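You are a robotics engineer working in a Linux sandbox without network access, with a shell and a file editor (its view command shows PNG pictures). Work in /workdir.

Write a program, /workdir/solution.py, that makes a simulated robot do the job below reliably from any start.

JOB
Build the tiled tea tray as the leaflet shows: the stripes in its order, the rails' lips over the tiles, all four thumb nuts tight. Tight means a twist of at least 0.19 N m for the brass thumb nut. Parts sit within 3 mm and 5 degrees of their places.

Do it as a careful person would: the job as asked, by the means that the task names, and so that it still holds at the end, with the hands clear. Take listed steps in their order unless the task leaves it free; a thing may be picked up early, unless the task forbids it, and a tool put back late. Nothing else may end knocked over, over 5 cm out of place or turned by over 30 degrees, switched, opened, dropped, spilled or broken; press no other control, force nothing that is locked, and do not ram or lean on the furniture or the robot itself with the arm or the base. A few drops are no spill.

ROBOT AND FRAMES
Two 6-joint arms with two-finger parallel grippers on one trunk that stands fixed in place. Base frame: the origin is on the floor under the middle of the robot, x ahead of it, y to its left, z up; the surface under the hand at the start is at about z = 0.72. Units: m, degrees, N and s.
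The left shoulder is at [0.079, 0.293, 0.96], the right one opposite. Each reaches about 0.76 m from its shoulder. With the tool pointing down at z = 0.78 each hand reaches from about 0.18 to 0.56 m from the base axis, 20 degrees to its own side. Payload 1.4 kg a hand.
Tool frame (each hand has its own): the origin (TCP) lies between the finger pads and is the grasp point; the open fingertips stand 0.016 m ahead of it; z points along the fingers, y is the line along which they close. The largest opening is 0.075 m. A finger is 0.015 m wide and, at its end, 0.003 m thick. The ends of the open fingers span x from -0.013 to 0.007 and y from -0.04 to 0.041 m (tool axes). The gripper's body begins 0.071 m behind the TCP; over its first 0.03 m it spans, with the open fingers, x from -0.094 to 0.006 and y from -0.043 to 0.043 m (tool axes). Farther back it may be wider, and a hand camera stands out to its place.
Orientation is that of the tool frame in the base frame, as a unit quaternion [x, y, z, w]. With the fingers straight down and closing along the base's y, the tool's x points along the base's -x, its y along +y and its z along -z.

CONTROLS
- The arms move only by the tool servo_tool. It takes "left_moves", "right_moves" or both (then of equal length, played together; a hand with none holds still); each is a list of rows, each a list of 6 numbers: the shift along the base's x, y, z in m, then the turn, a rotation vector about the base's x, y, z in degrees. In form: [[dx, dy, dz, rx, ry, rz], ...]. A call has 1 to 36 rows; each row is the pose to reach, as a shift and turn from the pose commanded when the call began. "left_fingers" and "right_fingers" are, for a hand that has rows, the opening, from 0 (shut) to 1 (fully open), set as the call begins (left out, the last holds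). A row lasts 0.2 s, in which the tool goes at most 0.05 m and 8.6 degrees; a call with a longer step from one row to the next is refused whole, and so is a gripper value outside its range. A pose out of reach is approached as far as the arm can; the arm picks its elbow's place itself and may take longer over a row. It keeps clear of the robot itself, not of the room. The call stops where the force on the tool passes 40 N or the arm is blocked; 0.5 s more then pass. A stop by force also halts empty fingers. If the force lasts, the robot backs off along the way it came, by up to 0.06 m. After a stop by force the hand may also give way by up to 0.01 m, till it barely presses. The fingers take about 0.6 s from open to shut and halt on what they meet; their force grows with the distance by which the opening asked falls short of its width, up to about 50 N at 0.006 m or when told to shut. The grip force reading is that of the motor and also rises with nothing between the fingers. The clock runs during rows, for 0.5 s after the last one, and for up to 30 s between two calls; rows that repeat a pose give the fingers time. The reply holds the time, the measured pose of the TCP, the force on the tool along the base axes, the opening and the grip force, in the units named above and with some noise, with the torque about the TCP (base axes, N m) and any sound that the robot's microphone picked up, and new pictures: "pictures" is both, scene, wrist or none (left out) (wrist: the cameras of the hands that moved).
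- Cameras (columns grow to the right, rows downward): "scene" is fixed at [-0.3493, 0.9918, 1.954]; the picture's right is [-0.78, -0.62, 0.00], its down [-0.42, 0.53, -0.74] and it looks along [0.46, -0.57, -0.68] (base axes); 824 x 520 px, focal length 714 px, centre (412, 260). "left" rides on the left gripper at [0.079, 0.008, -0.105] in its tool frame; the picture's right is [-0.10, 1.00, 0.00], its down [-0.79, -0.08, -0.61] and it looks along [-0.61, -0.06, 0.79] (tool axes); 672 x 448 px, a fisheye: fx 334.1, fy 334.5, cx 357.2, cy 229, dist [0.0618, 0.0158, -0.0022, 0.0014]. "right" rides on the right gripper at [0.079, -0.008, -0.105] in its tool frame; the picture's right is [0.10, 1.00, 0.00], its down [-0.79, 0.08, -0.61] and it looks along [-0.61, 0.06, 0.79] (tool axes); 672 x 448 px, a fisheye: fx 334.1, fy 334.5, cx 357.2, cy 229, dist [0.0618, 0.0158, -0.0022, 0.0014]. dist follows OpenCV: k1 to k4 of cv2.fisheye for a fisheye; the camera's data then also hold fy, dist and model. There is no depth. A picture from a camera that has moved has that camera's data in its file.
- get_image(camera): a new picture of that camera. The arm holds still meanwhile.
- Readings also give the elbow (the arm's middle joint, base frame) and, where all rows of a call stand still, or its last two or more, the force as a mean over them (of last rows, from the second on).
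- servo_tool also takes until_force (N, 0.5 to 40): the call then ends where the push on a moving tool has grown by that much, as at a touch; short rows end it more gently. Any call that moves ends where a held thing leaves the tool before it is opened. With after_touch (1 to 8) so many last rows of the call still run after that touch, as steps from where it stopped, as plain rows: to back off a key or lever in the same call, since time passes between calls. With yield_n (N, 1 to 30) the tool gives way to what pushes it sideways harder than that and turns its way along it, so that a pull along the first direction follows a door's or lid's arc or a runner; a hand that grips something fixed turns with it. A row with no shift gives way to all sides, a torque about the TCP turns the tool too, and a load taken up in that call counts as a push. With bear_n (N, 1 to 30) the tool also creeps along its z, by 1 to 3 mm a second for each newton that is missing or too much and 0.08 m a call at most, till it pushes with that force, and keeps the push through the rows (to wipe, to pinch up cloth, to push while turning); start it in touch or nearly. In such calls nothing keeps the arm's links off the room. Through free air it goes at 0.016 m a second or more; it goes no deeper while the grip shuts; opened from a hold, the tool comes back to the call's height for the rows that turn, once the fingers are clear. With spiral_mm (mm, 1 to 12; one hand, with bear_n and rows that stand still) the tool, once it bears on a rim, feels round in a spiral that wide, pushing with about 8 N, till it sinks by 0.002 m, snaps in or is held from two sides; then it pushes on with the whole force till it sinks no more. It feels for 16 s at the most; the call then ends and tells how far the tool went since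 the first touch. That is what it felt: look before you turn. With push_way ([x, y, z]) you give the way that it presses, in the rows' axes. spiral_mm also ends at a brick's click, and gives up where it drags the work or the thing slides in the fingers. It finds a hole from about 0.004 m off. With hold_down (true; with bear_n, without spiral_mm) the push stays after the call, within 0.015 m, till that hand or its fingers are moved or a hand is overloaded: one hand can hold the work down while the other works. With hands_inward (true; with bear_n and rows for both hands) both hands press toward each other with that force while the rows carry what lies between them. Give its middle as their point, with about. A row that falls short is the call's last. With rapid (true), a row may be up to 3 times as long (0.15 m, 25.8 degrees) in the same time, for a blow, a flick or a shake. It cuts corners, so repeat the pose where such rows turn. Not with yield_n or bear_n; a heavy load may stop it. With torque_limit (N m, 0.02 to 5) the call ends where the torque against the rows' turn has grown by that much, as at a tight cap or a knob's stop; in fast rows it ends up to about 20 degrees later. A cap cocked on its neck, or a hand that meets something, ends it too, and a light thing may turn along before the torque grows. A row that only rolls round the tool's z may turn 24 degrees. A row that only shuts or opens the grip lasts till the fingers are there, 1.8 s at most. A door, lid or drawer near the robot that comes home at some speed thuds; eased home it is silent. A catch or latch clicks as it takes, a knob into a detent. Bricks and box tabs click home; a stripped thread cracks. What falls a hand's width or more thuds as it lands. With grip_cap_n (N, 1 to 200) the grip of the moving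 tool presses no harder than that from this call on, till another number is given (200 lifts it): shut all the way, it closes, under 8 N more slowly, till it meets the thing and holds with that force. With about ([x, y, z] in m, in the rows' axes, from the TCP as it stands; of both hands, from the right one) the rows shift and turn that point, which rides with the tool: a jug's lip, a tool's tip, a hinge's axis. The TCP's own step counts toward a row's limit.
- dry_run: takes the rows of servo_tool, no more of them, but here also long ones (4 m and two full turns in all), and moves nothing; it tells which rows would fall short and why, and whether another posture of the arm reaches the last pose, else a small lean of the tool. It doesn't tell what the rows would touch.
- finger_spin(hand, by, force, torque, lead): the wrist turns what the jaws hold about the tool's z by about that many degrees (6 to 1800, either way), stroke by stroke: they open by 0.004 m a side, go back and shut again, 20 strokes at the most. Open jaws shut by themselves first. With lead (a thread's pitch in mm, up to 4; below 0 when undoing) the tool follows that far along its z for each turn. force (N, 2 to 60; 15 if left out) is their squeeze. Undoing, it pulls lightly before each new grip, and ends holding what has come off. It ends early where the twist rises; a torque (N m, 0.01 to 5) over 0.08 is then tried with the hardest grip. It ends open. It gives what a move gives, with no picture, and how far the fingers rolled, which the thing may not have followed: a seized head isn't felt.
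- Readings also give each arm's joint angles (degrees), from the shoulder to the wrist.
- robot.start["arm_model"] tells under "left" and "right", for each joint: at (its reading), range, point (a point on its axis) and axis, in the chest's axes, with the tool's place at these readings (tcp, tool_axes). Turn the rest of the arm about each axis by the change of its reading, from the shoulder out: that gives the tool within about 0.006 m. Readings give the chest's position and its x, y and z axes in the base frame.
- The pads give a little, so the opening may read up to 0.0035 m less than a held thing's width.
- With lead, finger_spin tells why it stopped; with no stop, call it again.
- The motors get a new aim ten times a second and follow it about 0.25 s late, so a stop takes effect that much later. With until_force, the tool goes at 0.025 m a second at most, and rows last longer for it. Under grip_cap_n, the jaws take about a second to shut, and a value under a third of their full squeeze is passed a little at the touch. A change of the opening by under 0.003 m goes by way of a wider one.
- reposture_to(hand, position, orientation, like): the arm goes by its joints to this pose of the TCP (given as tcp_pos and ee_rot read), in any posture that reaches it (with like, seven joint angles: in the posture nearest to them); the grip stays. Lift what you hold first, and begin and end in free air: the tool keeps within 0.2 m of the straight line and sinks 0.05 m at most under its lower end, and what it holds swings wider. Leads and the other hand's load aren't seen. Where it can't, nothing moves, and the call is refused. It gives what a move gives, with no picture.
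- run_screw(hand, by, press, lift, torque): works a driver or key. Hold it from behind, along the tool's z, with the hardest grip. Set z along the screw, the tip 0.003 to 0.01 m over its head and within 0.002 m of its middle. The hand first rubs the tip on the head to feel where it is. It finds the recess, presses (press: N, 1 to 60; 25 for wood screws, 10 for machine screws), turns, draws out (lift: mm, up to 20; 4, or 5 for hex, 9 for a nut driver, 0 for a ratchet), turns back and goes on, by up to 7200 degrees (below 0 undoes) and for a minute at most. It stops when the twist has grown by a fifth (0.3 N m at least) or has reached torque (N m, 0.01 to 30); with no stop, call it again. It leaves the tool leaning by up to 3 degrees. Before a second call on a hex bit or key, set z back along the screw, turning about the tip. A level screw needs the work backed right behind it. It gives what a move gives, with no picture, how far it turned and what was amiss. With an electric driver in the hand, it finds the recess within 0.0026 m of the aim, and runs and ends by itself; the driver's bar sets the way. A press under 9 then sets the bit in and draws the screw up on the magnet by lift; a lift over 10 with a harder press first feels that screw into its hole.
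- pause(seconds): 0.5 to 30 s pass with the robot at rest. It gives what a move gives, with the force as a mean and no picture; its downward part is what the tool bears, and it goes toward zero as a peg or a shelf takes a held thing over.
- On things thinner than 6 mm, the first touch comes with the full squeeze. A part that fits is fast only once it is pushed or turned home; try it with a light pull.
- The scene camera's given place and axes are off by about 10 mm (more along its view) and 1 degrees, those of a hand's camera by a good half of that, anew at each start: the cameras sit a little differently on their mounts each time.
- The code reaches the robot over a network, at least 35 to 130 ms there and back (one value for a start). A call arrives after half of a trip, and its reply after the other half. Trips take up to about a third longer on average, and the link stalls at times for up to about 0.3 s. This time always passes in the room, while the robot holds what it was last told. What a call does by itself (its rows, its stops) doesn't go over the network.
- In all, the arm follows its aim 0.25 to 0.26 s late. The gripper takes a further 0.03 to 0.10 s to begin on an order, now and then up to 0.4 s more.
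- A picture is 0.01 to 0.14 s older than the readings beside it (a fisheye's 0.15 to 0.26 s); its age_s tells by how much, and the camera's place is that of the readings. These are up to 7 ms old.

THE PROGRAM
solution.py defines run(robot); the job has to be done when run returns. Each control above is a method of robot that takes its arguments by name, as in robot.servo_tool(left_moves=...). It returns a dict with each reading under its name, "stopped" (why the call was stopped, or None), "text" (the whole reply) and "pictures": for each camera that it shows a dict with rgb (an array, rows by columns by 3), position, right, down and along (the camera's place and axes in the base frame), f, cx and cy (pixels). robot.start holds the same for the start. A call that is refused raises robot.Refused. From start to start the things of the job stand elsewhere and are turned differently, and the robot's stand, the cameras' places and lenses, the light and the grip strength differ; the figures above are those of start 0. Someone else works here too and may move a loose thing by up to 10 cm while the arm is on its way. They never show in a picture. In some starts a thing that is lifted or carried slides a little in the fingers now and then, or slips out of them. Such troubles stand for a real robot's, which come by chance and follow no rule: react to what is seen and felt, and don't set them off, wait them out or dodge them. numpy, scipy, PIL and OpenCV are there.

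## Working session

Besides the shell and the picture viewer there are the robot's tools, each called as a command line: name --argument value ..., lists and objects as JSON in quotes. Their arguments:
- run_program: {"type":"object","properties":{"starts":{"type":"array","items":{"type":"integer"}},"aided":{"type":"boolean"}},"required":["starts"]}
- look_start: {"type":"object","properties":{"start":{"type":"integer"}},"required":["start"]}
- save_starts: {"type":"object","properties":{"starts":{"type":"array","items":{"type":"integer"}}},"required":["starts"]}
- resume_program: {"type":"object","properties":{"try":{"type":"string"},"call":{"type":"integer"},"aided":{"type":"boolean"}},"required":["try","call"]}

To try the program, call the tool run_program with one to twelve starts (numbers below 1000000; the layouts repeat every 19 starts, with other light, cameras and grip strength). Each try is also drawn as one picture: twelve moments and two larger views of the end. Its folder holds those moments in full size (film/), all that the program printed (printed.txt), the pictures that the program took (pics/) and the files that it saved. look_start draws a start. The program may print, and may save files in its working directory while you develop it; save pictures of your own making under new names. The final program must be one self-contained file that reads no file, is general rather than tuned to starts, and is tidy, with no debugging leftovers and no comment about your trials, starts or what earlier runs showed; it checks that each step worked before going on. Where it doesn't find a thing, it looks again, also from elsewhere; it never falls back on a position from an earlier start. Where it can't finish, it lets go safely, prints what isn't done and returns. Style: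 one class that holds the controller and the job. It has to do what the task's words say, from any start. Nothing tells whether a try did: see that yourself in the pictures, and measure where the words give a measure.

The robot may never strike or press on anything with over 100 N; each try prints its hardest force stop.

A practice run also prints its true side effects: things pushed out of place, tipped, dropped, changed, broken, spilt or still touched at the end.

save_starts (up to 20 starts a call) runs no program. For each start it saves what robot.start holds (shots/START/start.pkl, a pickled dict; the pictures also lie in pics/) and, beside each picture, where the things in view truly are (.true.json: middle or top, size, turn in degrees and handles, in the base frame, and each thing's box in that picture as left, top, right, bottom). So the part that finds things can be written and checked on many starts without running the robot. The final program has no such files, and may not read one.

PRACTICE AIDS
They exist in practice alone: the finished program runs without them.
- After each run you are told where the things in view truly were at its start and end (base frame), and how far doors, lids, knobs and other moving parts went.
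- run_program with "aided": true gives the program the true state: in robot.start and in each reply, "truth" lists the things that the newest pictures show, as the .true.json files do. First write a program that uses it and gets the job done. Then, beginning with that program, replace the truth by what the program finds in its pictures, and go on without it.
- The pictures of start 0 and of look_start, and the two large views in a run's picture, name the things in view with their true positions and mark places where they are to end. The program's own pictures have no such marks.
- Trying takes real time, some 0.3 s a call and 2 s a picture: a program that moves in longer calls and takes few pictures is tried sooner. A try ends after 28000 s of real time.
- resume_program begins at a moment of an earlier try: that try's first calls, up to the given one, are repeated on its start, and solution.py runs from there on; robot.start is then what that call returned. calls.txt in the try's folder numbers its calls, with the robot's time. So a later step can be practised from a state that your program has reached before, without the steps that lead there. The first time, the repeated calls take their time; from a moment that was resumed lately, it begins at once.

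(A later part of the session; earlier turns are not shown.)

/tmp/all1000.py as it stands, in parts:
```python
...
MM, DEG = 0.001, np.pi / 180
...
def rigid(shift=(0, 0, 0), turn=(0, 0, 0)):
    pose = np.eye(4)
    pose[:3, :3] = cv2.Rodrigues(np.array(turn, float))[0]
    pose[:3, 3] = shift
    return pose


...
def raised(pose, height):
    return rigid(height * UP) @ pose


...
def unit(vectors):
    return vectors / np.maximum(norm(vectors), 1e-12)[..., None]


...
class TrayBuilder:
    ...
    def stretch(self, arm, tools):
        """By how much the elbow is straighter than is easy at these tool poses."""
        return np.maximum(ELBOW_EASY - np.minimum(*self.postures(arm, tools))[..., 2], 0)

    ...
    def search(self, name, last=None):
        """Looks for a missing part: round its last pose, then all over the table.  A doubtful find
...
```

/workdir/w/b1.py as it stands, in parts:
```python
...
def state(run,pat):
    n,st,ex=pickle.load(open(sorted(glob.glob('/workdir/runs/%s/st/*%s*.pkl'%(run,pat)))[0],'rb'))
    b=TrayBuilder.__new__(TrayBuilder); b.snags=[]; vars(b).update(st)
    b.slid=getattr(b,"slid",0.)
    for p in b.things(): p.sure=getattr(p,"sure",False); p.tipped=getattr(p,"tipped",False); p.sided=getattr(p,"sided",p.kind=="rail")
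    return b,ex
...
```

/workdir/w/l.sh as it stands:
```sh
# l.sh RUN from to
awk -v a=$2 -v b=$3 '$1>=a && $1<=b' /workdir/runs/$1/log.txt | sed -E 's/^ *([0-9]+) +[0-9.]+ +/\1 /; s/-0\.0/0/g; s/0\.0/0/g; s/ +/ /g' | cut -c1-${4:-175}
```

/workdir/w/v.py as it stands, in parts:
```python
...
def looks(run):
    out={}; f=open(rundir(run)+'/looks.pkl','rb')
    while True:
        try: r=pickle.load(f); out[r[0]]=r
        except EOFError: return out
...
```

```bash
cd /workdir; bash w/l.sh 021_start151 208 250 165 | grep -v " firm "
```

```text
208 . l [337.1 -126.2 763.7 0.7] lag [0 0.4 0.4 0.2 0.1 -0.1] F [0.4 0.2 0.6] Mz 00 G 52 gap 14.9 PIC 
208 look [1.3 0.8 0.1 0 0.1 0.3] fix [1.1 1.1 0.4 0 0.5 0.2] share 0.69 held 0.56 [-36.3 -0.2 21.1] [0 -15.5 -0.3]
208 line_up [1.3 -2.0 0.8 0.2 -0.4 0.1]
209 . l [335.9 -123.2 760.3 0.8] lag [-0.2 1.7 -2.7 0.3 0 0.1] F [4.2 -6.1 -1.7] Mz 00 G 51 gap 14.9 PIC 
209 line_up [-1.0 0.9 -3.4 0.3 0.3 -0.1]
210 . l [337.8 -125.2 764.6 0.9] lag [0.7 0.3 -0.9 0.2 0 0.1] F [-2.4 2.8 -1.2] Mz 03 G 52 gap 14.9 PIC 
210 line_up [0.4 -2.0 1.8 -0.1 -0.1 0]
211 . l [336.8 -122.3 761.9 0.9] lag [0.1 1.6 -2.2 0.4 0.2 0.1] F [2.1 -4.9 -1.6] Mz 00 G 52 gap 14.9 PIC 
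211 line_up [-1.2 0.9 -1.9 0.2 0.4 -0.1]
212 . l [337.5 -123.5 763.2 0.9] lag [-0.2 1.1 -2.2 0.4 0.1 0] F [-0.9 1.2 -0.5] Mz 00 G 52 gap 14.9 PIC 
212 line_up [0.7 -0.1 0.6 0 -1.1 0.2]
213 . l [338.2 -124.5 761.3 0.9] lag [0.7 0 0.5 0.3 -0.4 0.1] F [-3.4 3.6 1.3] Mz 04 G 52 gap 14.9 
213 down [-3.6 4.1]
214 . l [338.3 -124.3 760 1.0] lag [1.7 -0.8 2.2 0.2 -0.9 0.3] F [1.3 -3.0 4.7] Mz 02 G 52 gap 14.9 
214 down [-3.6 2.6]
215 . l [338.7 -123.6 759.2 0.6] lag [3.0 -0.8 3.4 0 -1.1 0.1] F [0.6 -2.7 5.8] Mz 01 G 52 gap 14.9 
215 down [-3.3 1.2]
216 . l [338.5 -123.7 758.3 0.6] lag [4.0 -1.1 3.9 0 -1.4 -0.1] F [-2.9 2.8 4.9] Mz 00 G 52 gap 14.9 
216 down [-3.4 0.5]
217 . l [342.3 -124.0 757.9 0.6] lag [2.4 -1.5 3.5 0 -1.3 -0.1] F [-4.5 4.6 4.9] Mz 01 G 52 gap 14.9 PIC 
217 line_up [-0.3 -1.8 1.3 0.1 -2.0 -0.5]
218 . l [343.2 -124.2 759.2 1.1] lag [2.5 -3.0 4.8 -0.3 -1.0 0] F [-3.8 0.8 5.7] Mz 00 G 52 gap 14.9 PIC 
218 line_up [0.1 -2.0 2.3 -0.3 -1.6 0]
219 . l [343.4 -123.7 756.4 0.9] lag [2.4 -4.0 3.1 -0.7 -1.0 -0.2] F [-3.1 1.0 4.0] Mz 07 G 52 gap 15.0 PIC 
219 line_up [0.3 -1.6 -0.1 -0.5 -3.8 -0.4]
220 . l [338.3 -114.2 752.6 1.5] lag [-3.6 4.6 -2.6 1.1 0.8 0.3] F [2.7 -3.0 -1.5] Mz 03 G 52 gap 15.0 PIC 
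221 . l [345.3 -123.6 755.8 1.5] lag [3.4 -4.8 0.6 -1.0 -1.0 0.2] F [0.9 -1.8 0.9] Mz 07 G 52 gap 15.0 PIC 
221 look [-0.1 -4.2 0 -0.1 -0.3 -0.4] fix [1.0 -3.0 0.4 -0.1 0.2 -0.2] share 0.69 held 0.52 [-33.7 -0.2 22.8] [0 -4.9 0.1]
221 line_up [4.0 -3.4 -2.2 -0.6 -4.6 -0.2]
221 insert [3.9 -3.4 -0.3 -0.7 -3.2 -0.2] [4.0 3.3]
221 line_up [9.2 -3.4 -4.8 -0.7 -3.2 -0.2]
222 . l [343.8 -121.4 756.6 1.4] lag [8.0 -4.9 -4.3 -1.2 -3.2 -0.1] F [-2.4 2.1 2.5] Mz 03 G 52 gap 15.0 OOR PIC 
222 line_up [9.0 -1.7 -4.9 -0.3 -3.5 -0.3]
223 . l [339.9 -118.9 756.9 1.4] lag [0 0 0 0 0 0] F [1.9 -3.5 -2.1] Mz 01 G 52 gap 15.0 OOR PIC 
223 line_up [4.9 1.7 -4.5 0 -2.0 -0.5]
224 . l [343.0 -124.8 765.6 1.6] lag [6.0 -4.2 3.9 -1.6 -2.2 -0.3] F [-0.7 1.1 9.2] Mz 02 G 52 gap 15.0 OOR PIC 
225 . l [337.5 -117.8 760 1.5] lag [0.5 2.8 -1.7 0.1 -0.9 -0.4] F [-1.8 1.0 2.1] Mz 02 G 52 gap 15.0 PIC 
225 look [1.2 -0.5 -2.3 0.5 0.4 0.1] fix [2.2 -3.5 -1.9 0.4 0.6 -0.1] share 0.70 held 0.56 [-33.6 0.1 23.0] [0 -4.7 0.9]
225 line_up [1.9 1.4 -5.3 0.6 -0.7 -1.0]
226 . l [335.8 -117.6 765.1 2.3] lag [-0.2 4.4 -1.3 0.3 -0.7 -0.4] F [-0.2 0.2 1.5] Mz 01 G 52 gap 15.0 PIC 
226 line_up [0 1.7 1.4 0.3 -0.1 0.3]
227 . l [335.5 -118.6 760.8 2.2] lag [-0.5 4.6 -4.5 0.5 -0.7 -0.3] F [1.1 -2.7 -3.2] Mz 03 G 52 gap 15.0 PIC 
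227 line_up [-0.1 1.7 -3.3 0.3 0.1 0.6]
228 . l [334.1 -117.1 763.0 1.8] lag [-2.1 7.1 -4.9 1.0 -0.3 -0.2] F [1.3 -1.3 -3.6] Mz 04 G 52 gap 15.0 PIC 
228 line_up [0.1 1.6 -2.3 0.2 0.3 0]
229 . l [336.4 -120.6 761.8 1.8] lag [0.2 4.8 -3.2 0.3 -0.7 -0.2] F [-1.3 1.5 2.1] Mz 02 G 52 gap 15.0 
229 down [-2.5 2.2]
230 . l [333.4 -118.6 759.5 1.7] lag [-0.9 5.2 -3.4 0.6 -0.6 -0.3] F [1.0 -1.5 -2.0] Mz 08 G 52 gap 15.0 
230 down [-5.7 -0.9]
231 . l [337.9 -121.2 758.1 1.8] lag [-4.1 2.4 -4.8 -0.5 -1.0 -0.2] F [2.3 -5.0 -1.7] Mz 08 G 52 gap 15.0 OOR PIC 
231 line_up [-5.7 -2.1 -0.3 -0.6 -0.8 0.1]
232 . l [340.4 -123.7 760.5 1.9] lag [-6.4 -1.8 -2.6 -2.0 -2.3 0] F [1.4 -3.9 -0.8] Mz 05 G 52 gap 15.0 OOR PIC 
232 line_up [-2.9 -4.7 -2.2 -1.7 -1.1 -0.1]
233 . l [338.7 -118.6 762.0 1.9] lag [-10.9 0.1 -3.2 -2.1 -2.1 0] F [-1.0 1.6 1.4] Mz 04 G 52 gap 15.0 OOR PIC 
233 line_up [-4.2 2.1 2.7 -0.6 -0.5 -0.1]
233 insert [-4.2 2.1 3.3 -0.6 -0.2 -0.1] [-4.0 3.8]
234 . l [337.1 -115.7 762.8 1.8] lag [-12.5 3.0 -2.4 -1.3 -2.1 -0.1] F [-1.9 2.6 1.4] Mz 03 G 0 gap 22.1 
234 TROUBLE a place is out of the left hand's reach
235 . l [337.3 -115.8 762.9 1.8] lag [-12.3 2.9 -2.3 -1.3 -2.1 -0.1] F [-2.3 2.6 2.1] Mz 01 G 0 gap 30.1 
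236 . l [314.2 -94.4 838.3 1.4] lag [-12.5 4.6 -6.9 -0.9 -1.4 -0.5] F [-1.0 2.3 -1.6] Mz 02 G 0 gap 30.1 
237 . l [243.2 476.4 942.1 42.2] lag [-13.3 5.5 -4.5 0.5 -1.9 -0.2] F [-1.9 -0.3 -0.3] Mz 02 G 0 gap 30.1 
238 . r [374.6 -125.4 826.4 -2.7] lag [-0.8 0.6 0.8 0.3 0.1 0.1] F [0.3 0.3 0.9] Mz 02 G 39 gap 0 PIC 
238 look [1.1 -0.2 0 0.2 0.3 0.2] fix [1.1 -0.2 0 0.2 0.3 0.2] share 0.74
239 . r [366.1 -123.0 826.6 66.5] lag [0.6 -0.2 1.1 0 -0.4 -0.4] F [0.1 -0.2 1.7] Mz 02 G 38 gap 0 PIC 
239 look [0.1 -1.2 -0.4 0 -0.2 -0.3] fix [1.2 -1.4 -0.4 0.2 0.1 -0.1] share 0.74
239 INSPECT tile-black 0.74 [-3.8 2.1 1.4 -0.1 0.3 0]
239 STEP 13 the check of the tiles
240 . r [247.1 -475.8 950.1 -38.2] lag [1.3 0.1 0.8 -0.2 -0.1 -0.2] F [-0.8 0.6 -1.6] Mz 00 G 38 gap 0 
241 . l [348.4 71.6 821.8 -69.9] lag [-11.9 4.9 -3.5 -2.0 0.3 -0.1] F [-0.1 0.8 1.2] Mz 01 G 40 gap 0 PIC 
241 look [0.4 -0.4 0.5 0 0.2 0] fix [0.4 -0.4 0.5 0 0.2 0] share 0.70
242 . l [371.3 69.7 822.5 -1.0] lag [-5.0 2.5 -2.2 -0.5 -0.7 -0.5] F [-0.8 0.8 1.4] Mz 02 G 40 gap 0 PIC 
242 look [-0.4 -0.5 0 0 0.1 0] fix [0 -0.9 0.4 0 0.2 0] share 0.73
243 . l [253.8 472.3 942.7 42.4] lag [-2.1 0.6 -2.7 0 -0.5 0] F [-0.1 0.1 0.4] Mz 01 G 40 gap 0 
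244 . r [374.4 -63.7 826.4 5.3] lag [0 0.1 -0.1 0 0.1 0] F [-2.1 -1.2 -0.4] Mz 02 G 38 gap 0 PIC 
244 look [1.2 -1.3 0 0.1 0.1 0] fix [1.2 -1.3 0 0.1 0.1 0] share 0.73
245 . r [364.3 -61.7 826.7 74.6] lag [0.2 -0.9 0.3 -0.3 0.1 -0.3] F [0.8 0.7 1.3] Mz 04 G 38 gap 0 PIC 
245 look [0.5 0.2 -0.1 -0.1 0.1 0] fix [1.7 -1.0 0 0.1 0.2 0] share 0.79
245 INSPECT tile-white 0.89 [0.8 0.3 -0.3 -1.5 0 0.2]
245 INSPECT tile-white 0.92 [0.8 -0.2 -0.2 -0.7 0.1 0.1]
245 INSPECT tile-grey 0.85 [0.7 1.2 0 0.6 0 0.2]
245 INSPECT tile-beige 0.90 [0.7 -0.4 -0.1 -1.1 0.1 0.2]
245 INSPECT tile-black 0.78 [-0.8 0 0.1 -2.1 -0.3 0.3]
245 INSPECT tile-white 0.86 [0.1 1.7 0.2 -0.1 -0.3 0.7]
245 INSPECT tile-white 0.85 [0.3 0.2 0 -1.4 0 0.2]
245 INSPECT tile-black 0.74 [0.6 0.4 0 1.9 0.3 0.3]
245 INSPECT tile-grey 0.82 [1.0 0.6 -0.2 -0.7 0.2 0.1]
245 INSPECT tile-black 0.72 [-4.0 1.6 1.5 -4.3 0.9 0]
245 INSPECT tile-grey 0.82 [0.3 1.1 0.5 -0.5 0 0.2]
245 INSPECT tile-beige 0.80 [0.7 0.4 -0.4 -0.1 0.1 0.2]
245 PUSH tile-black right [305.6 -126.8 742.6] [1.0 0 0] 6.02 cost 0.36
246 . r [287.8 -131.5 766.9 94.6] lag [-0.7 0.1 1.0 0 0 0] F [0.3 -0.5 1.7] Mz 00 G 38 gap 0 PIC 
246 look [0.7 -1.0 -0.2 0.2 0.2 0.1] fix [0.7 -1.0 -0.2 0.2 0.2 0.1] share 0.80 focus 0.75 [375.6 -124.7 730 0.7] tilt 00
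247 . r [287.5 -129.8 751.0 94.7] lag [-0.2 -0.4 0.9 0.2 0.4 0.2] F [-0.6 -1.9 1.3] Mz 01 G 38 gap 0 
248 . r [287.8 -128.9 750.1 94.4] lag [0 0.1 0.7 0.1 0.2 -0.1] F [-0.6 -0.4 1.3] Mz 03 G 38 gap 0 
249 . r [298.9 -129.1 750.2 94.5] lag [-0.3 0 0.1 -0.2 -0.1 -0.1] F [-2.5 0.6 0.6] Mz 00 G 39 gap 0 
250 . r [293.5 -129.1 765.8 94.9] lag [0.4 0.2 -0.3 0 -0.2 0.3] F [1.5 0.8 -1.1] Mz 08 G 38 gap 0 
```

```bash
cd /workdir/w; cat > d6.py <<'EOF'
from b1 import *
from v import looks
import re
rows=[]
for d in sorted(glob.glob('/workdir/runs/021_*')):
    run=os.path.basename(d)
    b,_=state(run,'step2'); LK=looks(run)
    L=open(d+'/log.txt').read().splitlines()
    for i,l in enumerate(L):
        if 'PLAN tile' in l and 'spot None' in l:
            cost=float(re.search(r'cost ([0-9.]+)',l).group(1))
            seg=[]
            for m in L[i+1:]:
                if 'STEP' in m or 'PLAN' in m: break
                seg.append(m)
            held=[int(m.split()[0]) for m in seg if ' look ' in m and 'held' in m]
            if len(held)<2: continue
            _,side,pose,wood,tool,gap,things=LK[held[1]]
            arm=b.arms[side]
            fw=unit(-tool[:3,0]*(1,1,0))
            st=b.stretch(arm,raised(rigid(fw*0.005)@tool,-0.005))/DEG
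            rows.append((round(float(st),1),run,held[1],side,cost,sum('line_up' in m for m in seg),'TROUBLE' if any('TROUBLE' in m for m in seg) else '', 'INSP' if any('INSPECT' in m for m in seg) else '','PUSH' if any('PUSH' in m for m in seg) else ''))
for r in sorted(rows,reverse=True)[:28]: print(*r)
print(len(rows), np.mean([r[5] for r in rows if r[0]==0]), np.mean([r[7]!='' for r in rows if r[0]==0]))
EOF
OMP_NUM_THREADS=1 python d6.py
```

```text
11.7 021_start149 124 left 4.45 11   
10.3 021_start150 124 left 0.36 7   
8.5 021_start148 127 left 0.31 6   
8.5 021_start144 111 left 0.93 10 TROUBLE INSP PUSH
6.9 021_start143 177 left 3.24 6   
6.9 021_start143 105 left 0.53 7   
6.9 021_start142 113 left 0.4 16   
5.3 021_start144 97 left 0.55 6   
4.7 021_start144 171 left 2.24 5   
4.6 021_start142 139 left 0.81 7   
4.5 021_start149 77 left 0.85 4   
3.9 021_start147 161 left 1.04 7   
3.8 021_start149 63 left 0.68 5   
3.4 021_start150 141 left 0.55 4   
3.4 021_start146 182 left 1.52 15   
3.2 021_start144 147 left 1.43 7   
3.1 021_start152 133 left 0.4 3   
3.1 021_start149 90 left 1.39 7   
3.1 021_start146 145 left 0.54 12   
2.9 021_start148 142 left 0.72 5   
2.8 021_start152 224 left 2.25 4   
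2.8 021_start148 113 left 0.24 5   
2.8 021_start146 98 left 0.08 8   
2.6 021_start150 207 left 1.42 4   
2.4 021_start147 113 left 0.26 5   
2.2 021_start146 168 left 0.84 5   
2.0 021_start145 193 left 0.32 7   
1.8 021_start152 145 left 0.9 5   
144 5.756756756756757 0.0
```

```bash
cd /workdir; python build.py --final; cat src/a_geometry.py src/b_kit.py src/c_vision.py | grep -v '#dbg$'
```

```text
2644 lines
"""Builds the tiled tea tray: twelve tiles, two rails, two handle bars and four thumb nuts.

Parts are found and measured by fitting their outlines to the hand cameras' pictures.  The
arms' readings are corrected by a model that is fitted to pictures of the board at the start,
and again locally at every look.  Lengths are in m, angles in rad.
"""
import itertools
from types import SimpleNamespace as Record

import cv2
import numpy as np

MM, DEG = 0.001, np.pi / 180
TABLE = 0.72
SIDES = ('left', 'right')
UP = np.array([0.0, 0.0, 1.0])


# ---------------------------------------------------------------- poses (4 x 4 matrices)

def rigid(shift=(0, 0, 0), turn=(0, 0, 0)):
    pose = np.eye(4)
    pose[:3, :3] = cv2.Rodrigues(np.array(turn, float))[0]
    pose[:3, 3] = shift
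    return pose


def flat_pose(x, y, z, yaw):
    return rigid((x, y, z), (0, 0, yaw))


def inverse(pose):
    out = np.eye(4)
    out[:3, :3] = pose[:3, :3].T
    out[:3, 3] = -pose[:3, :3].T @ pose[:3, 3]
    return out


def apply(pose, points):
    return np.asarray(points) @ pose[:3, :3].T + pose[:3, 3]


def nudged(pose, step, pivot=None):
    """The pose shifted by step[:3] and turned by step[3:] about the pivot (its own origin)."""
    pivot = pose[:3, 3] if pivot is None else pivot
    motion = rigid(turn=step[3:])
    motion[:3, 3] = pivot + step[:3] - motion[:3, :3] @ pivot
    return motion @ pose


def difference(goal, pose, pivot=None):
    """The step with which nudged() takes the pose to the goal."""
    pivot, motion = pose[:3, 3] if pivot is None else pivot, goal @ inverse(pose)
    return np.r_[apply(motion, pivot) - pivot, cv2.Rodrigues(motion[:3, :3])[0].ravel()]


def raised(pose, height):
    return rigid(height * UP) @ pose


def yaw_of(pose):
    return np.arctan2(pose[1, 0], pose[0, 0])


def wrap(angle, period=2 * np.pi):
    return (angle + period / 2) % period - period / 2


def norm(vectors):
    return np.linalg.norm(vectors, axis=-1)


def unit(vectors):
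    return vectors / np.maximum(norm(vectors), 1e-12)[..., None]


def without(things, *unwanted):
    return [thing for thing in things if not any(thing is other for other in unwanted)]


def frame(axes, origin):
    """A pose from three roughly orthogonal axes."""
    u, _, vt = np.linalg.svd(np.array(axes, float).T)
    pose = rigid(origin)
    pose[:3, :3] = u @ vt
    return pose


def quaternion_pose(position, quaternion):
    vector, w = np.array(quaternion[:3], float), quaternion[3]
    return rigid(position, unit(vector) * 2 * np.arctan2(norm(vector), w))


# ---------------------------------------------------------------- the kit
# A part's frame has its origin in the middle of its underside, x along its length and z up.
# Colours are log brightness, pink against green and blue against yellow, relative to the table's wood.

COLOURS = {'walnut': (-0.75, 0.17, -0.02), 'mat': (-0.62, -0.24, 0.11), 'brass': (-0.5, -0.43, -0.9),
           'white': (0.33, 0.04, 0.20), 'beige': (0.08, 0.01, -0.05), 'grey': (-0.02, 0.05, 0.26),
           'black': (-1.05, 0.06, 0.20)}
WIDTHS = {'white': 0.030, 'beige': 0.030, 'grey': 0.016, 'black': 0.016}
STRIPES = ('white', 'grey', 'white', 'black', 'beige', 'black',
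           'white', 'grey', 'beige', 'grey', 'white', 'black')  # the leaflet's, left to right
KIT = [('tile', colour) for colour in STRIPES] + [('rail', None)] * 2 + [('bar', None)] * 2 + [('nut', None)] * 4
TILE_LENGTH, TILE_HEIGHT = 0.140, 0.010
POCKET, FLOOR, FRAME_TOP = 0.282, 0.010, 0.013
STUD_U, STUD_V, STUD_TOP, STUD_RADIUS = 0.153, 0.0825, 0.052, 0.0025
STUDS = [(u * STUD_U, v * STUD_V) for u in (-1, 1) for v in (-1, 1)]
RAIL_HEIGHT, BAR_HEIGHT = 0.014, 0.012
NUT_RADIUS, NUT_HEIGHT, NUT_RIM, NUT_BOSS = 0.0128, 0.014, 0.009, 0.007  # the boss, below the rim, by its radius
NUT_MIDDLE = NUT_HEIGHT - NUT_RIM / 2
NUT_START = 0.0057  # how high over its seat a nut meets the thread
NUT_SEATS = [flat_pose(u, v, FRAME_TOP + RAIL_HEIGHT + BAR_HEIGHT, 0) for u, v in STUDS]
MAT_HEIGHT = 0.008
HOLES = {'rail': (-STUD_U, STUD_U), 'bar': (-STUD_V, STUD_V), 'nut': (0.0,)}
CATCH = {'rail': 0.0018, 'bar': 0.0023, 'nut': 0.0013}  # how far off a hole still finds a stud's pointed tip


def polygon(corners, z, drop, colour, group=0):
    """Samples along a face's outline, given anticlockwise, with a wall of that drop below it.

    A row is: point (3), outward normal (3), drop, colour (3), group.  Sides along x are in
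    the given group, sides along y in the next; negative groups are faint edges."""
    corners, rows = np.array(corners, float), []
    for a, b, wall in zip(corners, np.roll(corners, -1, 0), np.broadcast_to(drop, len(corners))):
        length, way = norm(b - a), unit(b - a)
        if length > 0.008:
            for s in np.linspace(0.0025, length - 0.0025, int(max(5, length / 0.008))):
                rows.append([*(a + s * way), z, way[1], -way[0], 0, wall, *COLOURS[colour],
                             group + (abs(way[1]) > 0.7)])
    return np.array(rows)


def rectangle(half_x, half_y, y=0.0):
    return [(-half_x, y - half_y), (half_x, y - half_y), (half_x, y + half_y), (-half_x, y + half_y)]


def circle(x, y, z, radius, drop, colour, group, count=10):
    """Samples on a rim, as polygon() gives them; a negative radius makes it a hole."""
    return np.array([[x + radius * np.cos(a), y + radius * np.sin(a), z, np.cos(a), np.sin(a), 0,
                      drop, *COLOURS[colour], group] for a in np.arange(count) * 2 * np.pi / count])


NUT_UNDERSIDE = np.vstack([circle(0, 0, NUT_HEIGHT - NUT_RIM, NUT_RADIUS, -NUT_RIM, 'brass', 0, 24),
                           circle(0, 0, 0, -0.0029, 0, 'brass', 1, 8)])


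def box(half_x, half_y, low, high, x=0.0, y=0.0):
    return [(x - half_x, y - half_y, low), (x + half_x, y + half_y, high)]


def make_part(kind, colour=None, pose=None, tipped=False):
    """A part of the kit, with its outline (for seeing) and its boxes (for hiding and touching).
    A tile or bar that is tipped lies on its side, with its top toward y.  A part's play is by how
    many mm its pose may be off; its merit is how clearly it was last seen."""
    if kind == 'tile':
        size = (TILE_LENGTH, TILE_HEIGHT, WIDTHS[colour]) if tipped else (TILE_LENGTH, WIDTHS[colour], TILE_HEIGHT)
        outline = [polygon(rectangle(size[0] / 2, size[1] / 2), size[2], size[2], colour)]
        boxes = [box(size[0] / 2, size[1] / 2, 0, size[2])]
    elif kind == 'rail':
        size, end, lip, side = (0.330, 0.023, RAIL_HEIGHT), 0.165, 0.141, 0.0115
        corners = [(-end, -side), (end, -side), (end, side), (lip, side), (lip, side + 0.005),
                   (-lip, side + 0.005), (-lip, side), (-end, side)]
        drops = np.where(np.arange(8) == 4, 0.006, RAIL_HEIGHT)
        outline = [polygon(corners, RAIL_HEIGHT, drops, 'walnut')]
        outline += [circle(x, 0, RAIL_HEIGHT, -0.00355, 0, 'walnut', 2) for x in (-STUD_U, STUD_U)]
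        boxes = [box(end, side, 0, RAIL_HEIGHT), box(lip, 0.0025, 0.008, RAIL_HEIGHT, y=side + 0.0025)]
    elif kind == 'bar' and tipped:
        size = (0.188, BAR_HEIGHT, 0.023)
        outline = [polygon(rectangle(0.094, BAR_HEIGHT / 2), 0.023, 0.023, 'walnut'),
                   polygon(rectangle(0.028, 0.003, y=0.029), 0.0125, 0, 'brass', 2)]
        boxes = [box(0.094, BAR_HEIGHT / 2, 0, 0.023), box(0.04, 0.013, 0.008, 0.0125, y=0.019)]
    elif kind == 'bar':
        size = (0.188, 0.023, BAR_HEIGHT)
        outline = [polygon(rectangle(0.094, 0.0115), BAR_HEIGHT, BAR_HEIGHT, 'walnut')]
        outline += [circle(x, 0, BAR_HEIGHT, -0.0039, 0, 'walnut', 2) for x in (-STUD_V, STUD_V)]
        boxes = [box(0.094, 0.0115, 0, BAR_HEIGHT), box(0.045, 0.004, 0.033, 0.041)]
        boxes += [box(0.004, 0.004, BAR_HEIGHT, 0.041, x=x) for x in (-0.042, 0.042)]
    elif kind == 'nut':
        size = (2 * NUT_RADIUS, 2 * NUT_RADIUS, NUT_HEIGHT)
        outline = [circle(0, 0, NUT_HEIGHT, NUT_RADIUS, NUT_RIM, 'brass', 0, 24),
                   circle(0, 0, NUT_HEIGHT, -0.0029, 0, 'brass', 1, 8)]
        boxes = [box(x * NUT_RADIUS, y * NUT_RADIUS, NUT_HEIGHT - NUT_RIM, NUT_HEIGHT)
                 for x, y in ((0.9, 0.42), (0.42, 0.9), (0.7, 0.7))] + [box(0.005, 0.005, 0, NUT_HEIGHT)]
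    else:
        size = (0.330, 0.188, FRAME_TOP)
        outline = [polygon(rectangle(0.165, 0.094), FRAME_TOP, FRAME_TOP, 'walnut'),
                   polygon(rectangle(0.035, 0.009, y=-0.056), FLOOR + 0.0002, 0, 'white', 2),
                   polygon(rectangle(0.141, 0.071)[::-1], FRAME_TOP, FRAME_TOP - FLOOR, 'walnut', -2)]
        outline += [circle(x, y, STUD_TOP, STUD_RADIUS, 0, 'brass', -1, 12) for x, y in STUDS]
        boxes = [box(0.165, 0.094, 0, FLOOR)]
        boxes += [box(0.165, 0.0115, 0, FRAME_TOP, y=y) for y in (-STUD_V, STUD_V)]
        boxes += [box(0.012, 0.094, 0, FRAME_TOP, x=x) for x in (-STUD_U, STUD_U)]
        boxes += [box(STUD_RADIUS, STUD_RADIUS, FLOOR, STUD_TOP, x, y) for x, y in STUDS]
    return Record(kind=kind, colour=colour, size=np.array(size), outline=np.vstack(outline),
                  boxes=np.array(boxes), pose=pose, tipped=tipped, place=None, merit=0.0, sure=False,
                  play=0.0 if kind == 'board' else 1.5, sided=kind == 'rail' or kind == 'bar' and tipped)


def stripe_place(index):
    """A tile's pose on the board; the pocket's slack is shared between the gaps and the two ends."""
    widths = [WIDTHS[colour] for colour in STRIPES]
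    u = sum(widths[:index]) + widths[index] / 2 - sum(widths) / 2 + (index - 5.5) * 0.35 * MM
    return flat_pose(u, 0, FLOOR, np.pi / 2)

# ---------------------------------------------------------------- pictures

FINGER_Z = np.array([-68, -50, -40, -30, -20, -10, -5, 0, 4, 8, 12, 16]) * MM
FINGER_THICKNESS = np.array([31, 23.7, 19.6, 15.45, 11.25, 7.25, 6.5, 5.6, 4.9, 4.2, 3.5, 2.7]) * MM
FINGER_BACK = -np.array([80, 65, 56.5, 47.4, 38.6, 29.7, 25.1, 20.7, 16.9, 12.2, 7.7, 3.2]) * MM
FINGER_FRONT, TIP = 0.006, 0.016
CONTRAST = np.array([[0.3, 0.4, 0.3], [1.6, -1.6, 0.0], [0.0, -1.2, 1.2]], np.float32)


def camera_pose(picture):
    return frame([picture['right'], picture['down'], picture['along']], picture['position'])


def make_view(picture, pose, wood):
    """A picture with its lens, its camera's pose and the colour that the table has in it."""
    image = cv2.GaussianBlur(np.asarray(picture['rgb']), (0, 0), 0.6)
    return Record(image=image, wood=np.asarray(wood, np.float32), pose=pose,
                  focal=np.array([picture['f'], picture.get('fy', picture['f'])]),
                  centre=np.array([picture['cx'], picture['cy']]), dist=picture.get('dist'),
                  clear=np.ones(image.shape[:2], np.uint8))


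def to_pixels(view, local):
    """Pixels of points given in the camera's frame."""
    if view.dist is None:
        return local[..., :2] / np.maximum(local[..., 2:], 1e-3) * view.focal + view.centre
    radius = np.maximum(np.hypot(local[..., 0], local[..., 1]), 1e-9)
    angle, k = np.minimum(np.arctan2(radius, local[..., 2]), 1.6), view.dist
    square = angle * angle
    bent = angle * (1 + square * (k[0] + square * (k[1] + square * (k[2] + square * k[3]))))
    return local[..., :2] * (bent / radius)[..., None] * view.focal + view.centre


def project(view, points):
    return to_pixels(view, (points - view.pose[:3, 3]) @ view.pose[:3, :3])


def sample(image, pixels, nearest=False):
    """The image's values at any array of pixels; zero outside of it."""
    grid = pixels.astype(np.float32).reshape(len(pixels), -1, 2)
    values = cv2.remap(image, grid, None, cv2.INTER_NEAREST if nearest else cv2.INTER_LINEAR)
    return values.reshape(pixels.shape[:-1] + image.shape[2:])


def balanced(view, rgb):
    """Colours scaled so that the table's wood is 1 in each channel."""
    return (rgb.astype(np.float32) + 4) / view.wood


def log_colour(rgb):
    logs = np.log(np.maximum(rgb, 0.01))
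    return logs @ np.array([[0, 1, 0], [1, -1.7, 0.7], [0, -1, 1]], np.float32).T


def likeness(colour, wanted, spread=(0.7, 0.07, 0.2)):
    """From 0 to 1: how like the wanted log colour these are, in light or in shadow."""
    scaled = (colour - np.asarray(wanted, np.float32)) / np.asarray(spread, np.float32)
    return np.exp(-0.5 * (scaled * scaled).sum(-1))


def mask_hand(view, tool, gap):
    """Marks the pixels that the hand's own fingers and body cover."""
    front = np.full_like(FINGER_Z, FINGER_FRONT)
    hulls = [[(x, y, z) for x in (-0.09, FINGER_FRONT) for y in np.linspace(-0.05, 0.05, 9)
              for z in (-0.066, -0.11)]]
    for side in (-1, 1):
        hulls.append(np.vstack([np.c_[x, side * (gap / 2 + y), FINGER_Z] for x, y in
                                ((front, 0 * front), (FINGER_BACK, 0 * front), (front, FINGER_THICKNESS))]))
    covered = np.zeros_like(view.clear)
    for hull in hulls:
        pixels = np.round(project(view, apply(tool, hull))).astype(np.int32)
        cv2.fillConvexPoly(covered, cv2.convexHull(pixels), 1)
    covered[[0, -1]] = covered[:, [0, -1]] = 1
    view.clear = 1 - cv2.dilate(covered, np.ones((7, 7), np.uint8))


def mask_part(view, part):
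    """Marks the pixels that a part covers."""
    covered = np.zeros_like(view.clear)
    for low, high in part.boxes:
        cuts = np.linspace(low[0], high[0], 2 + int((high[0] - low[0]) / 0.03))
        for ends in zip(cuts, cuts[1:]):
            corners = apply(part.pose, list(itertools.product(ends, (low[1], high[1]), (low[2], high[2]))))
            cv2.fillConvexPoly(covered, cv2.convexHull(np.round(project(view, corners)).astype(np.int32)), 1)
    view.clear = view.clear * (1 - cv2.dilate(covered, np.ones((7, 7), np.uint8)))


def hidden(points, eye, parts):
    """Which of the points lie behind a part's box, as seen from the eye."""
    frames = np.array([inverse(part.pose) for part in parts for _ in part.boxes])
    boxes = np.concatenate([part.boxes for part in parts])
    start = points @ frames[:, :3, :3].transpose(0, 2, 1) + frames[:, None, :3, 3]
    ray = (frames[:, :3, :3] @ eye + frames[:, :3, 3])[:, None] - start + 1e-9
    low, high = (boxes[:, :1] + 3e-4 - start) / ray, (boxes[:, 1:] - 3e-4 - start) / ray
    enter, leave = np.minimum(low, high).max(-1), np.maximum(low, high).min(-1)
    return ((leave > np.maximum(enter, 0)) & (enter < 1)).any(0)


def visible_outline(view, part, others):
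    """The samples of a part's edges that the view shows, in the base frame."""
    eye = apply(inverse(part.pose), view.pose[:3, 3])
    rows = NUT_UNDERSIDE if part.kind == 'nut' and eye[2] < 0 else part.outline
    top, out, drop = rows[:, :3], rows[:, 3:6], rows[:, 6:7]
    along = np.cross(UP, out)
    across = eye - top - ((eye - top) * along).sum(1)[:, None] * along
    wall = np.maximum(view.focal[0] * np.abs(drop[:, 0]) * (unit(across) * out).sum(1) / norm(eye - top), 0)
    thin, wide = wall < 3, wall >= 3
    points = [top - 0.4 * drop * UP * (thin & (wall > 0))[:, None], (top - drop * UP)[wide]]
    tangents, inward = [along, along[wide]], [-out, np.sign(drop[wide]) * UP]
    noise = [np.where(thin, 0.4 + 0.3 * wall, 0.5), np.full(wide.sum(), 0.9)]
    colours, groups = [rows[:, 7:10], rows[wide, 7:10]], [rows[:, 10], np.full(wide.sum(), -1)]
    if part.kind == 'board':
        for stud in STUDS:
            sight = np.r_[eye[:2] - stud, 0]
            if norm(sight) > 0.3 * (eye[2] - STUD_TOP):
                side = np.repeat([[1], [-1]], 7, 0) * unit(np.cross(UP, sight))
                heights = np.tile(np.linspace(FRAME_TOP + 0.004, STUD_TOP - 0.004, 7), 2)
                points.append(np.r_[stud, 0] + heights[:, None] * UP + STUD_RADIUS * side)
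                tangents.append(np.tile(UP, (14, 1)))
                inward.append(-side)
                noise.append(np.full(14, 0.5))
                colours.append(np.tile(COLOURS['brass'], (14, 1)))
                groups.append(np.full(14, 4))
    points, turn = apply(part.pose, np.vstack(points)), part.pose[:3, :3].T
    inward, groups = np.vstack(inward) @ turn, np.concatenate(groups)
    keep = sample(view.clear, project(view, points), True) > 0
    if keep.any():
        close = [other for other in others if norm(other.pose[:3, 3] - part.pose[:3, 3])
                 < (other.size[0] + part.size[0]) / 2 + 4 * other.boxes[..., 2].max()]
        keep[keep] = ~hidden((points - MM * inward * (groups == 4)[:, None])[keep], view.pose[:3, 3], [part, *close])
    return Record(points=points[keep], tangents=np.vstack(tangents)[keep] @ turn,
                  inward=inward[keep], noise=np.concatenate(noise)[keep],
                  colours=np.vstack(colours)[keep], groups=groups[keep])


def apart_from_edges(view, things):
    """The view without the pixels along those things' edges."""
    covered = np.zeros_like(view.clear)
    for thing in things:
        edge = visible_outline(view, thing, without(things, thing))
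        dashes = project(view, edge.points[:, None] + edge.tangents[:, None] * [[-0.004], [0.004]])
        cv2.polylines(covered, list(np.round(dashes).astype(np.int32)), False, 1, 7)
    return Record(**dict(vars(view), clear=view.clear * (1 - covered)))


def find_edges(view, edge, reach):
    """Looks across each sample, by so many pixels, and notes the strongest steps of colour."""
    offsets = np.vstack([np.zeros(3), np.eye(3) * 1e-4])[:, None]
    pixels, *shifted = project(view, edge.points + offsets)
    slopes = np.stack([(other - pixels) / 1e-4 for other in shifted], -1)
    along = unit(np.einsum('nij,nj->ni', slopes, edge.tangents))
    across = np.c_[-along[:, 1], along[:, 0]]
    slope = np.einsum('ni,nij->nj', across, slopes)
    outward = -np.sign((slope * edge.inward).sum(1))[:, None]
    across, edge.slope = across * outward, slope * outward
    steps = np.arange(-reach - 2.5, reach + 2.6, 0.5)
    line = pixels[:, None] + steps[:, None] * across[:, None]
    profile = sum(balanced(view, sample(view.image, line + k * along[:, None])) for k in (-1.5, 0, 1.5)) / 3
    jump = norm((profile[:, 4:] - profile[:, :-4]) @ CONTRAST.T)
    before, here, after = jump[:, 2:-4], jump[:, 3:-3], jump[:, 4:-2]
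    contrast = here / (profile[:, :-10].mean(-1) / 2 + profile[:, 10:].mean(-1) / 2 + 0.15)
    spread = np.where(edge.colours[:, None, 2:] < -0.5, (1.0, 0.3, 0.45), (1.0, 0.09, 0.3))
    own = likeness(log_colour(profile[:, :-10]), edge.colours[:, None], spread)
    faint = np.where((edge.colours == COLOURS['beige']).all(1), 0.005, 0.012)[:, None]
    strength = (here >= before) * (here > after) * contrast ** 2 / (contrast ** 2 + faint)
    strength *= (0.35 + 0.65 * own) * sample(view.clear, line[:, 5:-5], True)
    place = steps[5:-5] + 0.25 * (after - before) / np.maximum(2 * here - before - after, 1e-9)
    best = np.argsort(-strength, 1)[:, :2 + int(reach) // 3]
    edge.peaks, edge.strength = np.take_along_axis(place, best, 1), np.take_along_axis(strength, best, 1)
    return edge


def measure(view, part, others, reach):
    """The part's edges in the view; None if it is out of sight or too far off to tell much."""
    if norm(view.pose[:3, 3] - part.pose[:3, 3]) > 0.42 + 0.6 * part.size[0]:
        return None
    edge = visible_outline(view, part, others)
    return find_edges(view, edge, reach) if len(edge.points) else None


def response(edge, pivot):
    """How far, in pixels, each sample moves across its edge for a step of nudged()."""
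    return np.c_[edge.slope, np.cross(edge.points - pivot, edge.slope)]


def agreement(edge, width, shift=0.0):
    """For each sample: the weight of the best step near it, and where that step lies."""
    weight = edge.strength * np.exp(-0.5 * ((edge.peaks - shift) / width) ** 2)
    best = weight.argmax(1)[:, None]
    return np.take_along_axis(weight, best, 1)[:, 0], np.take_along_axis(edge.peaks, best, 1)[:, 0]


def best_guess(score, size, count=300, rounds=5):
    """Maximises score(guesses, round) over a vector with a standard normal prior, by sampling."""
    random = np.random.default_rng(0)
    guesses = random.normal(size=(3 * count, size)) * random.uniform(0.2, 1.3, (3 * count, 1))
    for index in range(rounds):
        best = guesses[np.argsort(-score(guesses, index))[:12]]
        jitter = random.normal(size=(count, size)) * (random.random((count, size)) < 0.7)
        guesses = np.vstack([best, best[random.integers(12, size=count)] + jitter * 0.5 * 0.55 ** index])
    return best[0]


def search_step(edges, pivot, freedom, reach):
    """The step, within the freedom (columns of standard deviations), that best meets the edges."""
    moves = np.vstack([response(edge, pivot) for edge in edges]) @ freedom
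    grid = np.arange(-reach - 2, reach + 2.1, 0.5)
    rows = np.arange(len(moves)) * len(grid)

    def score(guesses, index):
        width = max(1.0, 0.2 * reach * 0.7 ** index)
        table = np.vstack([(edge.strength[:, :, None] * np.exp(
            -0.5 * ((edge.peaks[:, :, None] - grid) / width) ** 2)).max(1) for edge in edges])
        cells = np.clip((guesses @ moves.T - grid[0]) * 2 + 0.5, 0, len(grid) - 1).astype(int)
        return table.ravel()[cells + rows].sum(1) - 0.4 * (guesses ** 2).sum(1)

    return freedom @ best_guess(score, freedom.shape[1])


def movable(thing, freedom, pivot=None, expected=None):
    """A view or part that a fit may move, by its freedom, from the pose that is expected of it."""
    pivot = thing.pose[:3, 3].copy() if pivot is None else pivot
    return thing, freedom, pivot, thing.pose if expected is None else expected


def polish(views, parts, free, others=(), widths=(1.6, 1.1, 0.9)):
    """Moves the movable views and parts till the outlines lie on the edges.
    Returns the information matrix of the fit."""
    starts = np.cumsum([0] + [freedom.shape[1] for _, freedom, _, _ in free])
    total = np.concatenate([np.linalg.pinv(freedom) @ difference(thing.pose, origin, pivot)
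                            for thing, freedom, pivot, origin in free])
    for width in widths:
        information, pull = np.eye(len(total)), -total
        for view in views:
            for part in parts:
                edge = measure(view, part, [p for p in (*parts, *others) if p is not part], 3)
                if edge is None:
                    continue
                weight, offset = agreement(edge, width)
                weight = weight / (edge.noise ** 2 * 2)
                rows = np.zeros((len(weight), len(total)))
                for (thing, freedom, pivot, _), start in zip(free, starts):
                    if thing is view or thing is part:
                        sign = -1 if thing is view else 1
                        rows[:, start:start + freedom.shape[1]] = sign * response(edge, pivot) @ freedom
                information += rows.T @ (rows * weight[:, None])
                pull += rows.T @ (weight * offset)
        total = total + np.linalg.solve(information, pull)
        for (thing, freedom, pivot, origin), start in zip(free, starts):
            thing.pose = nudged(origin, freedom @ total[start:start + freedom.shape[1]], pivot)
    return information


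def freedom_of(*deviations, axes=np.eye(3)):
    """Columns for the shifts (mm) and turns (degrees) that are not zero, along the given axes."""
    scaled = np.kron(np.eye(2), axes[:3, :3]) * np.array(deviations) * np.repeat([MM, DEG], 3)
    return scaled[:, np.array(deviations) > 0]


def support(views, part, others=(), width=1.3):
    """How well each group of a part's edges is seen where it is expected: {group: (share, count)}."""
    edges = [edge for edge in (measure(view, part, others, 3) for view in views) if edge]
    if not edges:
        return {}
    weight = np.concatenate([agreement(edge, width * edge.noise[:, None] / 0.45)[0] for edge in edges])
    groups = np.concatenate([edge.groups for edge in edges])
    return {int(g): (weight[groups == g].mean(), int((groups == g).sum())) for g in np.unique(groups) if g >= 0}


def register(view, anchors, others, freedom, pivot, reach):
    """Moves the view, within its freedom, till the anchors' outlines lie on its edges.
    Returns how well they then do, from 0 to 1, or None if too little of them is in sight."""
    def edges(reach):
        return list(filter(None, (measure(view, thing, without(others, thing), reach) for thing in anchors)))

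    found, camera = edges(reach), movable(view, freedom, pivot)
    if sum(len(edge.points) for edge in found) < 20:
        return None
    view.pose = nudged(view.pose, -search_step(found, pivot, freedom, reach), pivot)
    polish([view], anchors, [camera], without(others, *anchors), (2.0, 1.2))
    weights = np.concatenate([[0.0]] + [agreement(edge, 1.3)[0][edge.groups >= 0] for edge in edges(3)])
    return weights.mean()


def wood_colour(picture):
    """The table's colour in a picture: the commonest bright, warm colour."""
    rgb = np.asarray(picture['rgb'], np.float32)[::3, ::3].reshape(-1, 3) + 4
    colour = log_colour(rgb)
    warm = (np.abs(colour[:, 2] + 0.37) < 0.17) & (np.abs(colour[:, 1] + 0.07) < 0.13)
    warm &= colour[:, 0] > np.percentile(colour[warm, 0], 80) - 0.3
    return np.median(rgb[warm], 0)


def ground_grid(low, high, z, step):
    xs, ys = np.arange(low[0], high[0], step), np.arange(low[1], high[1], step)
    return np.stack(np.broadcast_arrays(xs[:, None], ys[None, :], z), -1)


def walnut_in(colour):
    return likeness(colour, COLOURS['walnut'], (0.8, 0.07, 0.28))


def lock_on_board(view, board, freedom):
    """Moves a view that may be far off, till the board lies on the walnut patch nearest to it.
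    Returns the information matrix of the view's pose and how well the board's edges then show."""
    patches = (walnut_in(log_colour(balanced(view, cv2.GaussianBlur(view.image, (0, 0), 1.2)))) > 0.3).astype(np.uint8) * view.clear
    patches = cv2.connectedComponents(cv2.morphologyEx(patches, cv2.MORPH_OPEN, np.ones((5, 5))))[1]
    inner = apply(board.pose, ground_grid((-0.15, -0.08), (0.151, 0.081), FLOOR, 0.01))
    hits = np.bincount(sample(patches.astype(np.float32), project(view, inner), True).astype(int).ravel())
    if len(hits) < 2:
        return None, 0.0
    patch = (patches == 1 + hits[1:].argmax()).astype(np.uint8)
    patch = cv2.fillConvexPoly(patch, cv2.convexHull(cv2.findNonZero(patch)), 1)
    border = (patch - cv2.erode(patch, np.ones((3, 3)))) * cv2.erode(view.clear, np.ones((13, 13)))
    inward = cv2.distanceTransform(1 - border, cv2.DIST_L2, 5) * (2.0 * patch - 1).astype(np.float32)
    origin, pivot, total = view.pose, view.pose[:3, 3].copy(), np.zeros(freedom.shape[1])
    for width in (40, 40, 30, 20, 14, 10, 7, 5, 4, 3):
        edge = measure(view, board, [], 1)
        if edge is None:
            return None, 0.0
        offset = sample(inward, project(view, edge.points))
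        weight = np.isin(edge.groups, (0, 1)) / (width ** 2 + offset ** 2)
        rows = -response(edge, pivot) @ freedom
        total += np.linalg.solve(np.eye(len(total)) + rows.T @ (rows * weight[:, None]),
                                 rows.T @ (weight * offset) - total)
        view.pose = nudged(origin, freedom @ total, pivot)
    edge, middle = measure(view, board, [], 7), board.pose[:3, 3]
    if edge is None:
        return None, 0.0
    view.pose = nudged(view.pose, -search_step([edge], middle, freedom_of(2, 2, 2, 0.7, 0.7, 0.4), 7), middle)
    freedom = freedom_of(10, 10, 10, 3, 3, 3)
    information = polish([view], [board], [movable(view, freedom)], widths=(2, 1.5, 1.1, 0.9))
    shares = [share for share, _ in support([view], board).values()]
    scale = np.linalg.inv(freedom)
    return scale.T @ information @ scale, np.mean(shares) if len(shares) > 3 else 0.0


def finger_outline(gap):
    """The edges of the open fingers that their camera sees, in the tool's frame."""
    points, tangents, inward = [], [], []
    for side in (-1, 1):
        z = np.linspace(-0.048, 0.0145, 40)
        thickness, back = np.interp(z, FINGER_Z, FINGER_THICKNESS), np.interp(z, FINGER_Z, FINGER_BACK)
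        curves = [(np.c_[np.full(40, FINGER_FRONT), side * (gap / 2 + thickness), z], (0, -side, 0)),
                  (np.c_[back, side * (gap / 2 - 0.0004 + 0.0554 * (TIP - z)), z][6:], (1, 0, 0)),
                  (np.array([(FINGER_FRONT, side * (gap / 2 + y), TIP) for y in np.linspace(0.001, 0.002, 5)]),
                   (0, 0, -1))]
        for curve, way in curves:
            points.append(curve)
            tangents.append(unit(np.gradient(curve, axis=0)))
            inward.append(np.tile(way, (len(curve), 1)))
    points = np.vstack(points)
    return Record(points=points, tangents=np.vstack(tangents), inward=np.vstack(inward),
                  colours=np.tile((-1.7, 0.04, 0.2), (len(points), 1)))


def fit_mount(view, gap):
    """The camera's true pose in the tool's frame.  The view is a mean of pictures with open
    fingers, and its pose the nominal mount."""
    edge, nominal = finger_outline(gap), view.pose
    shade = cv2.GaussianBlur(np.clip(np.log(balanced(view, view.image)[..., 0]), -1.7, -0.7), (0, 0), 2)
    inside, outside = (edge.points + d * edge.inward for d in (0.0015, -0.0025))
    shifts = np.eye(3) * 0.008

    def score(guesses, _):
        moved = (guesses @ shifts)[:, None]
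        step = sample(shade, project(view, outside - moved)) - sample(shade, project(view, inside - moved))
        return step.sum(1) - 0.5 * (guesses ** 2).sum(1)

    freedom = freedom_of(10, 10, 10, 0.5, 0.5, 0.5)
    total = np.r_[best_guess(score, 3, 400, 6) @ shifts / 0.010, 0, 0, 0]
    for width in (4, 3, 2, 1.5, 1, 1):
        view.pose = nudged(nominal, freedom @ total)
        weight, offset = agreement(find_edges(view, edge, 2 * width + 1), width)
        rows = -response(edge, view.pose[:3, 3]) @ freedom
        total += np.linalg.solve(np.eye(6) + rows.T @ (rows * weight[:, None]), rows.T @ (weight * offset) - total)
    return nudged(nominal, freedom @ total), weight.mean()
```

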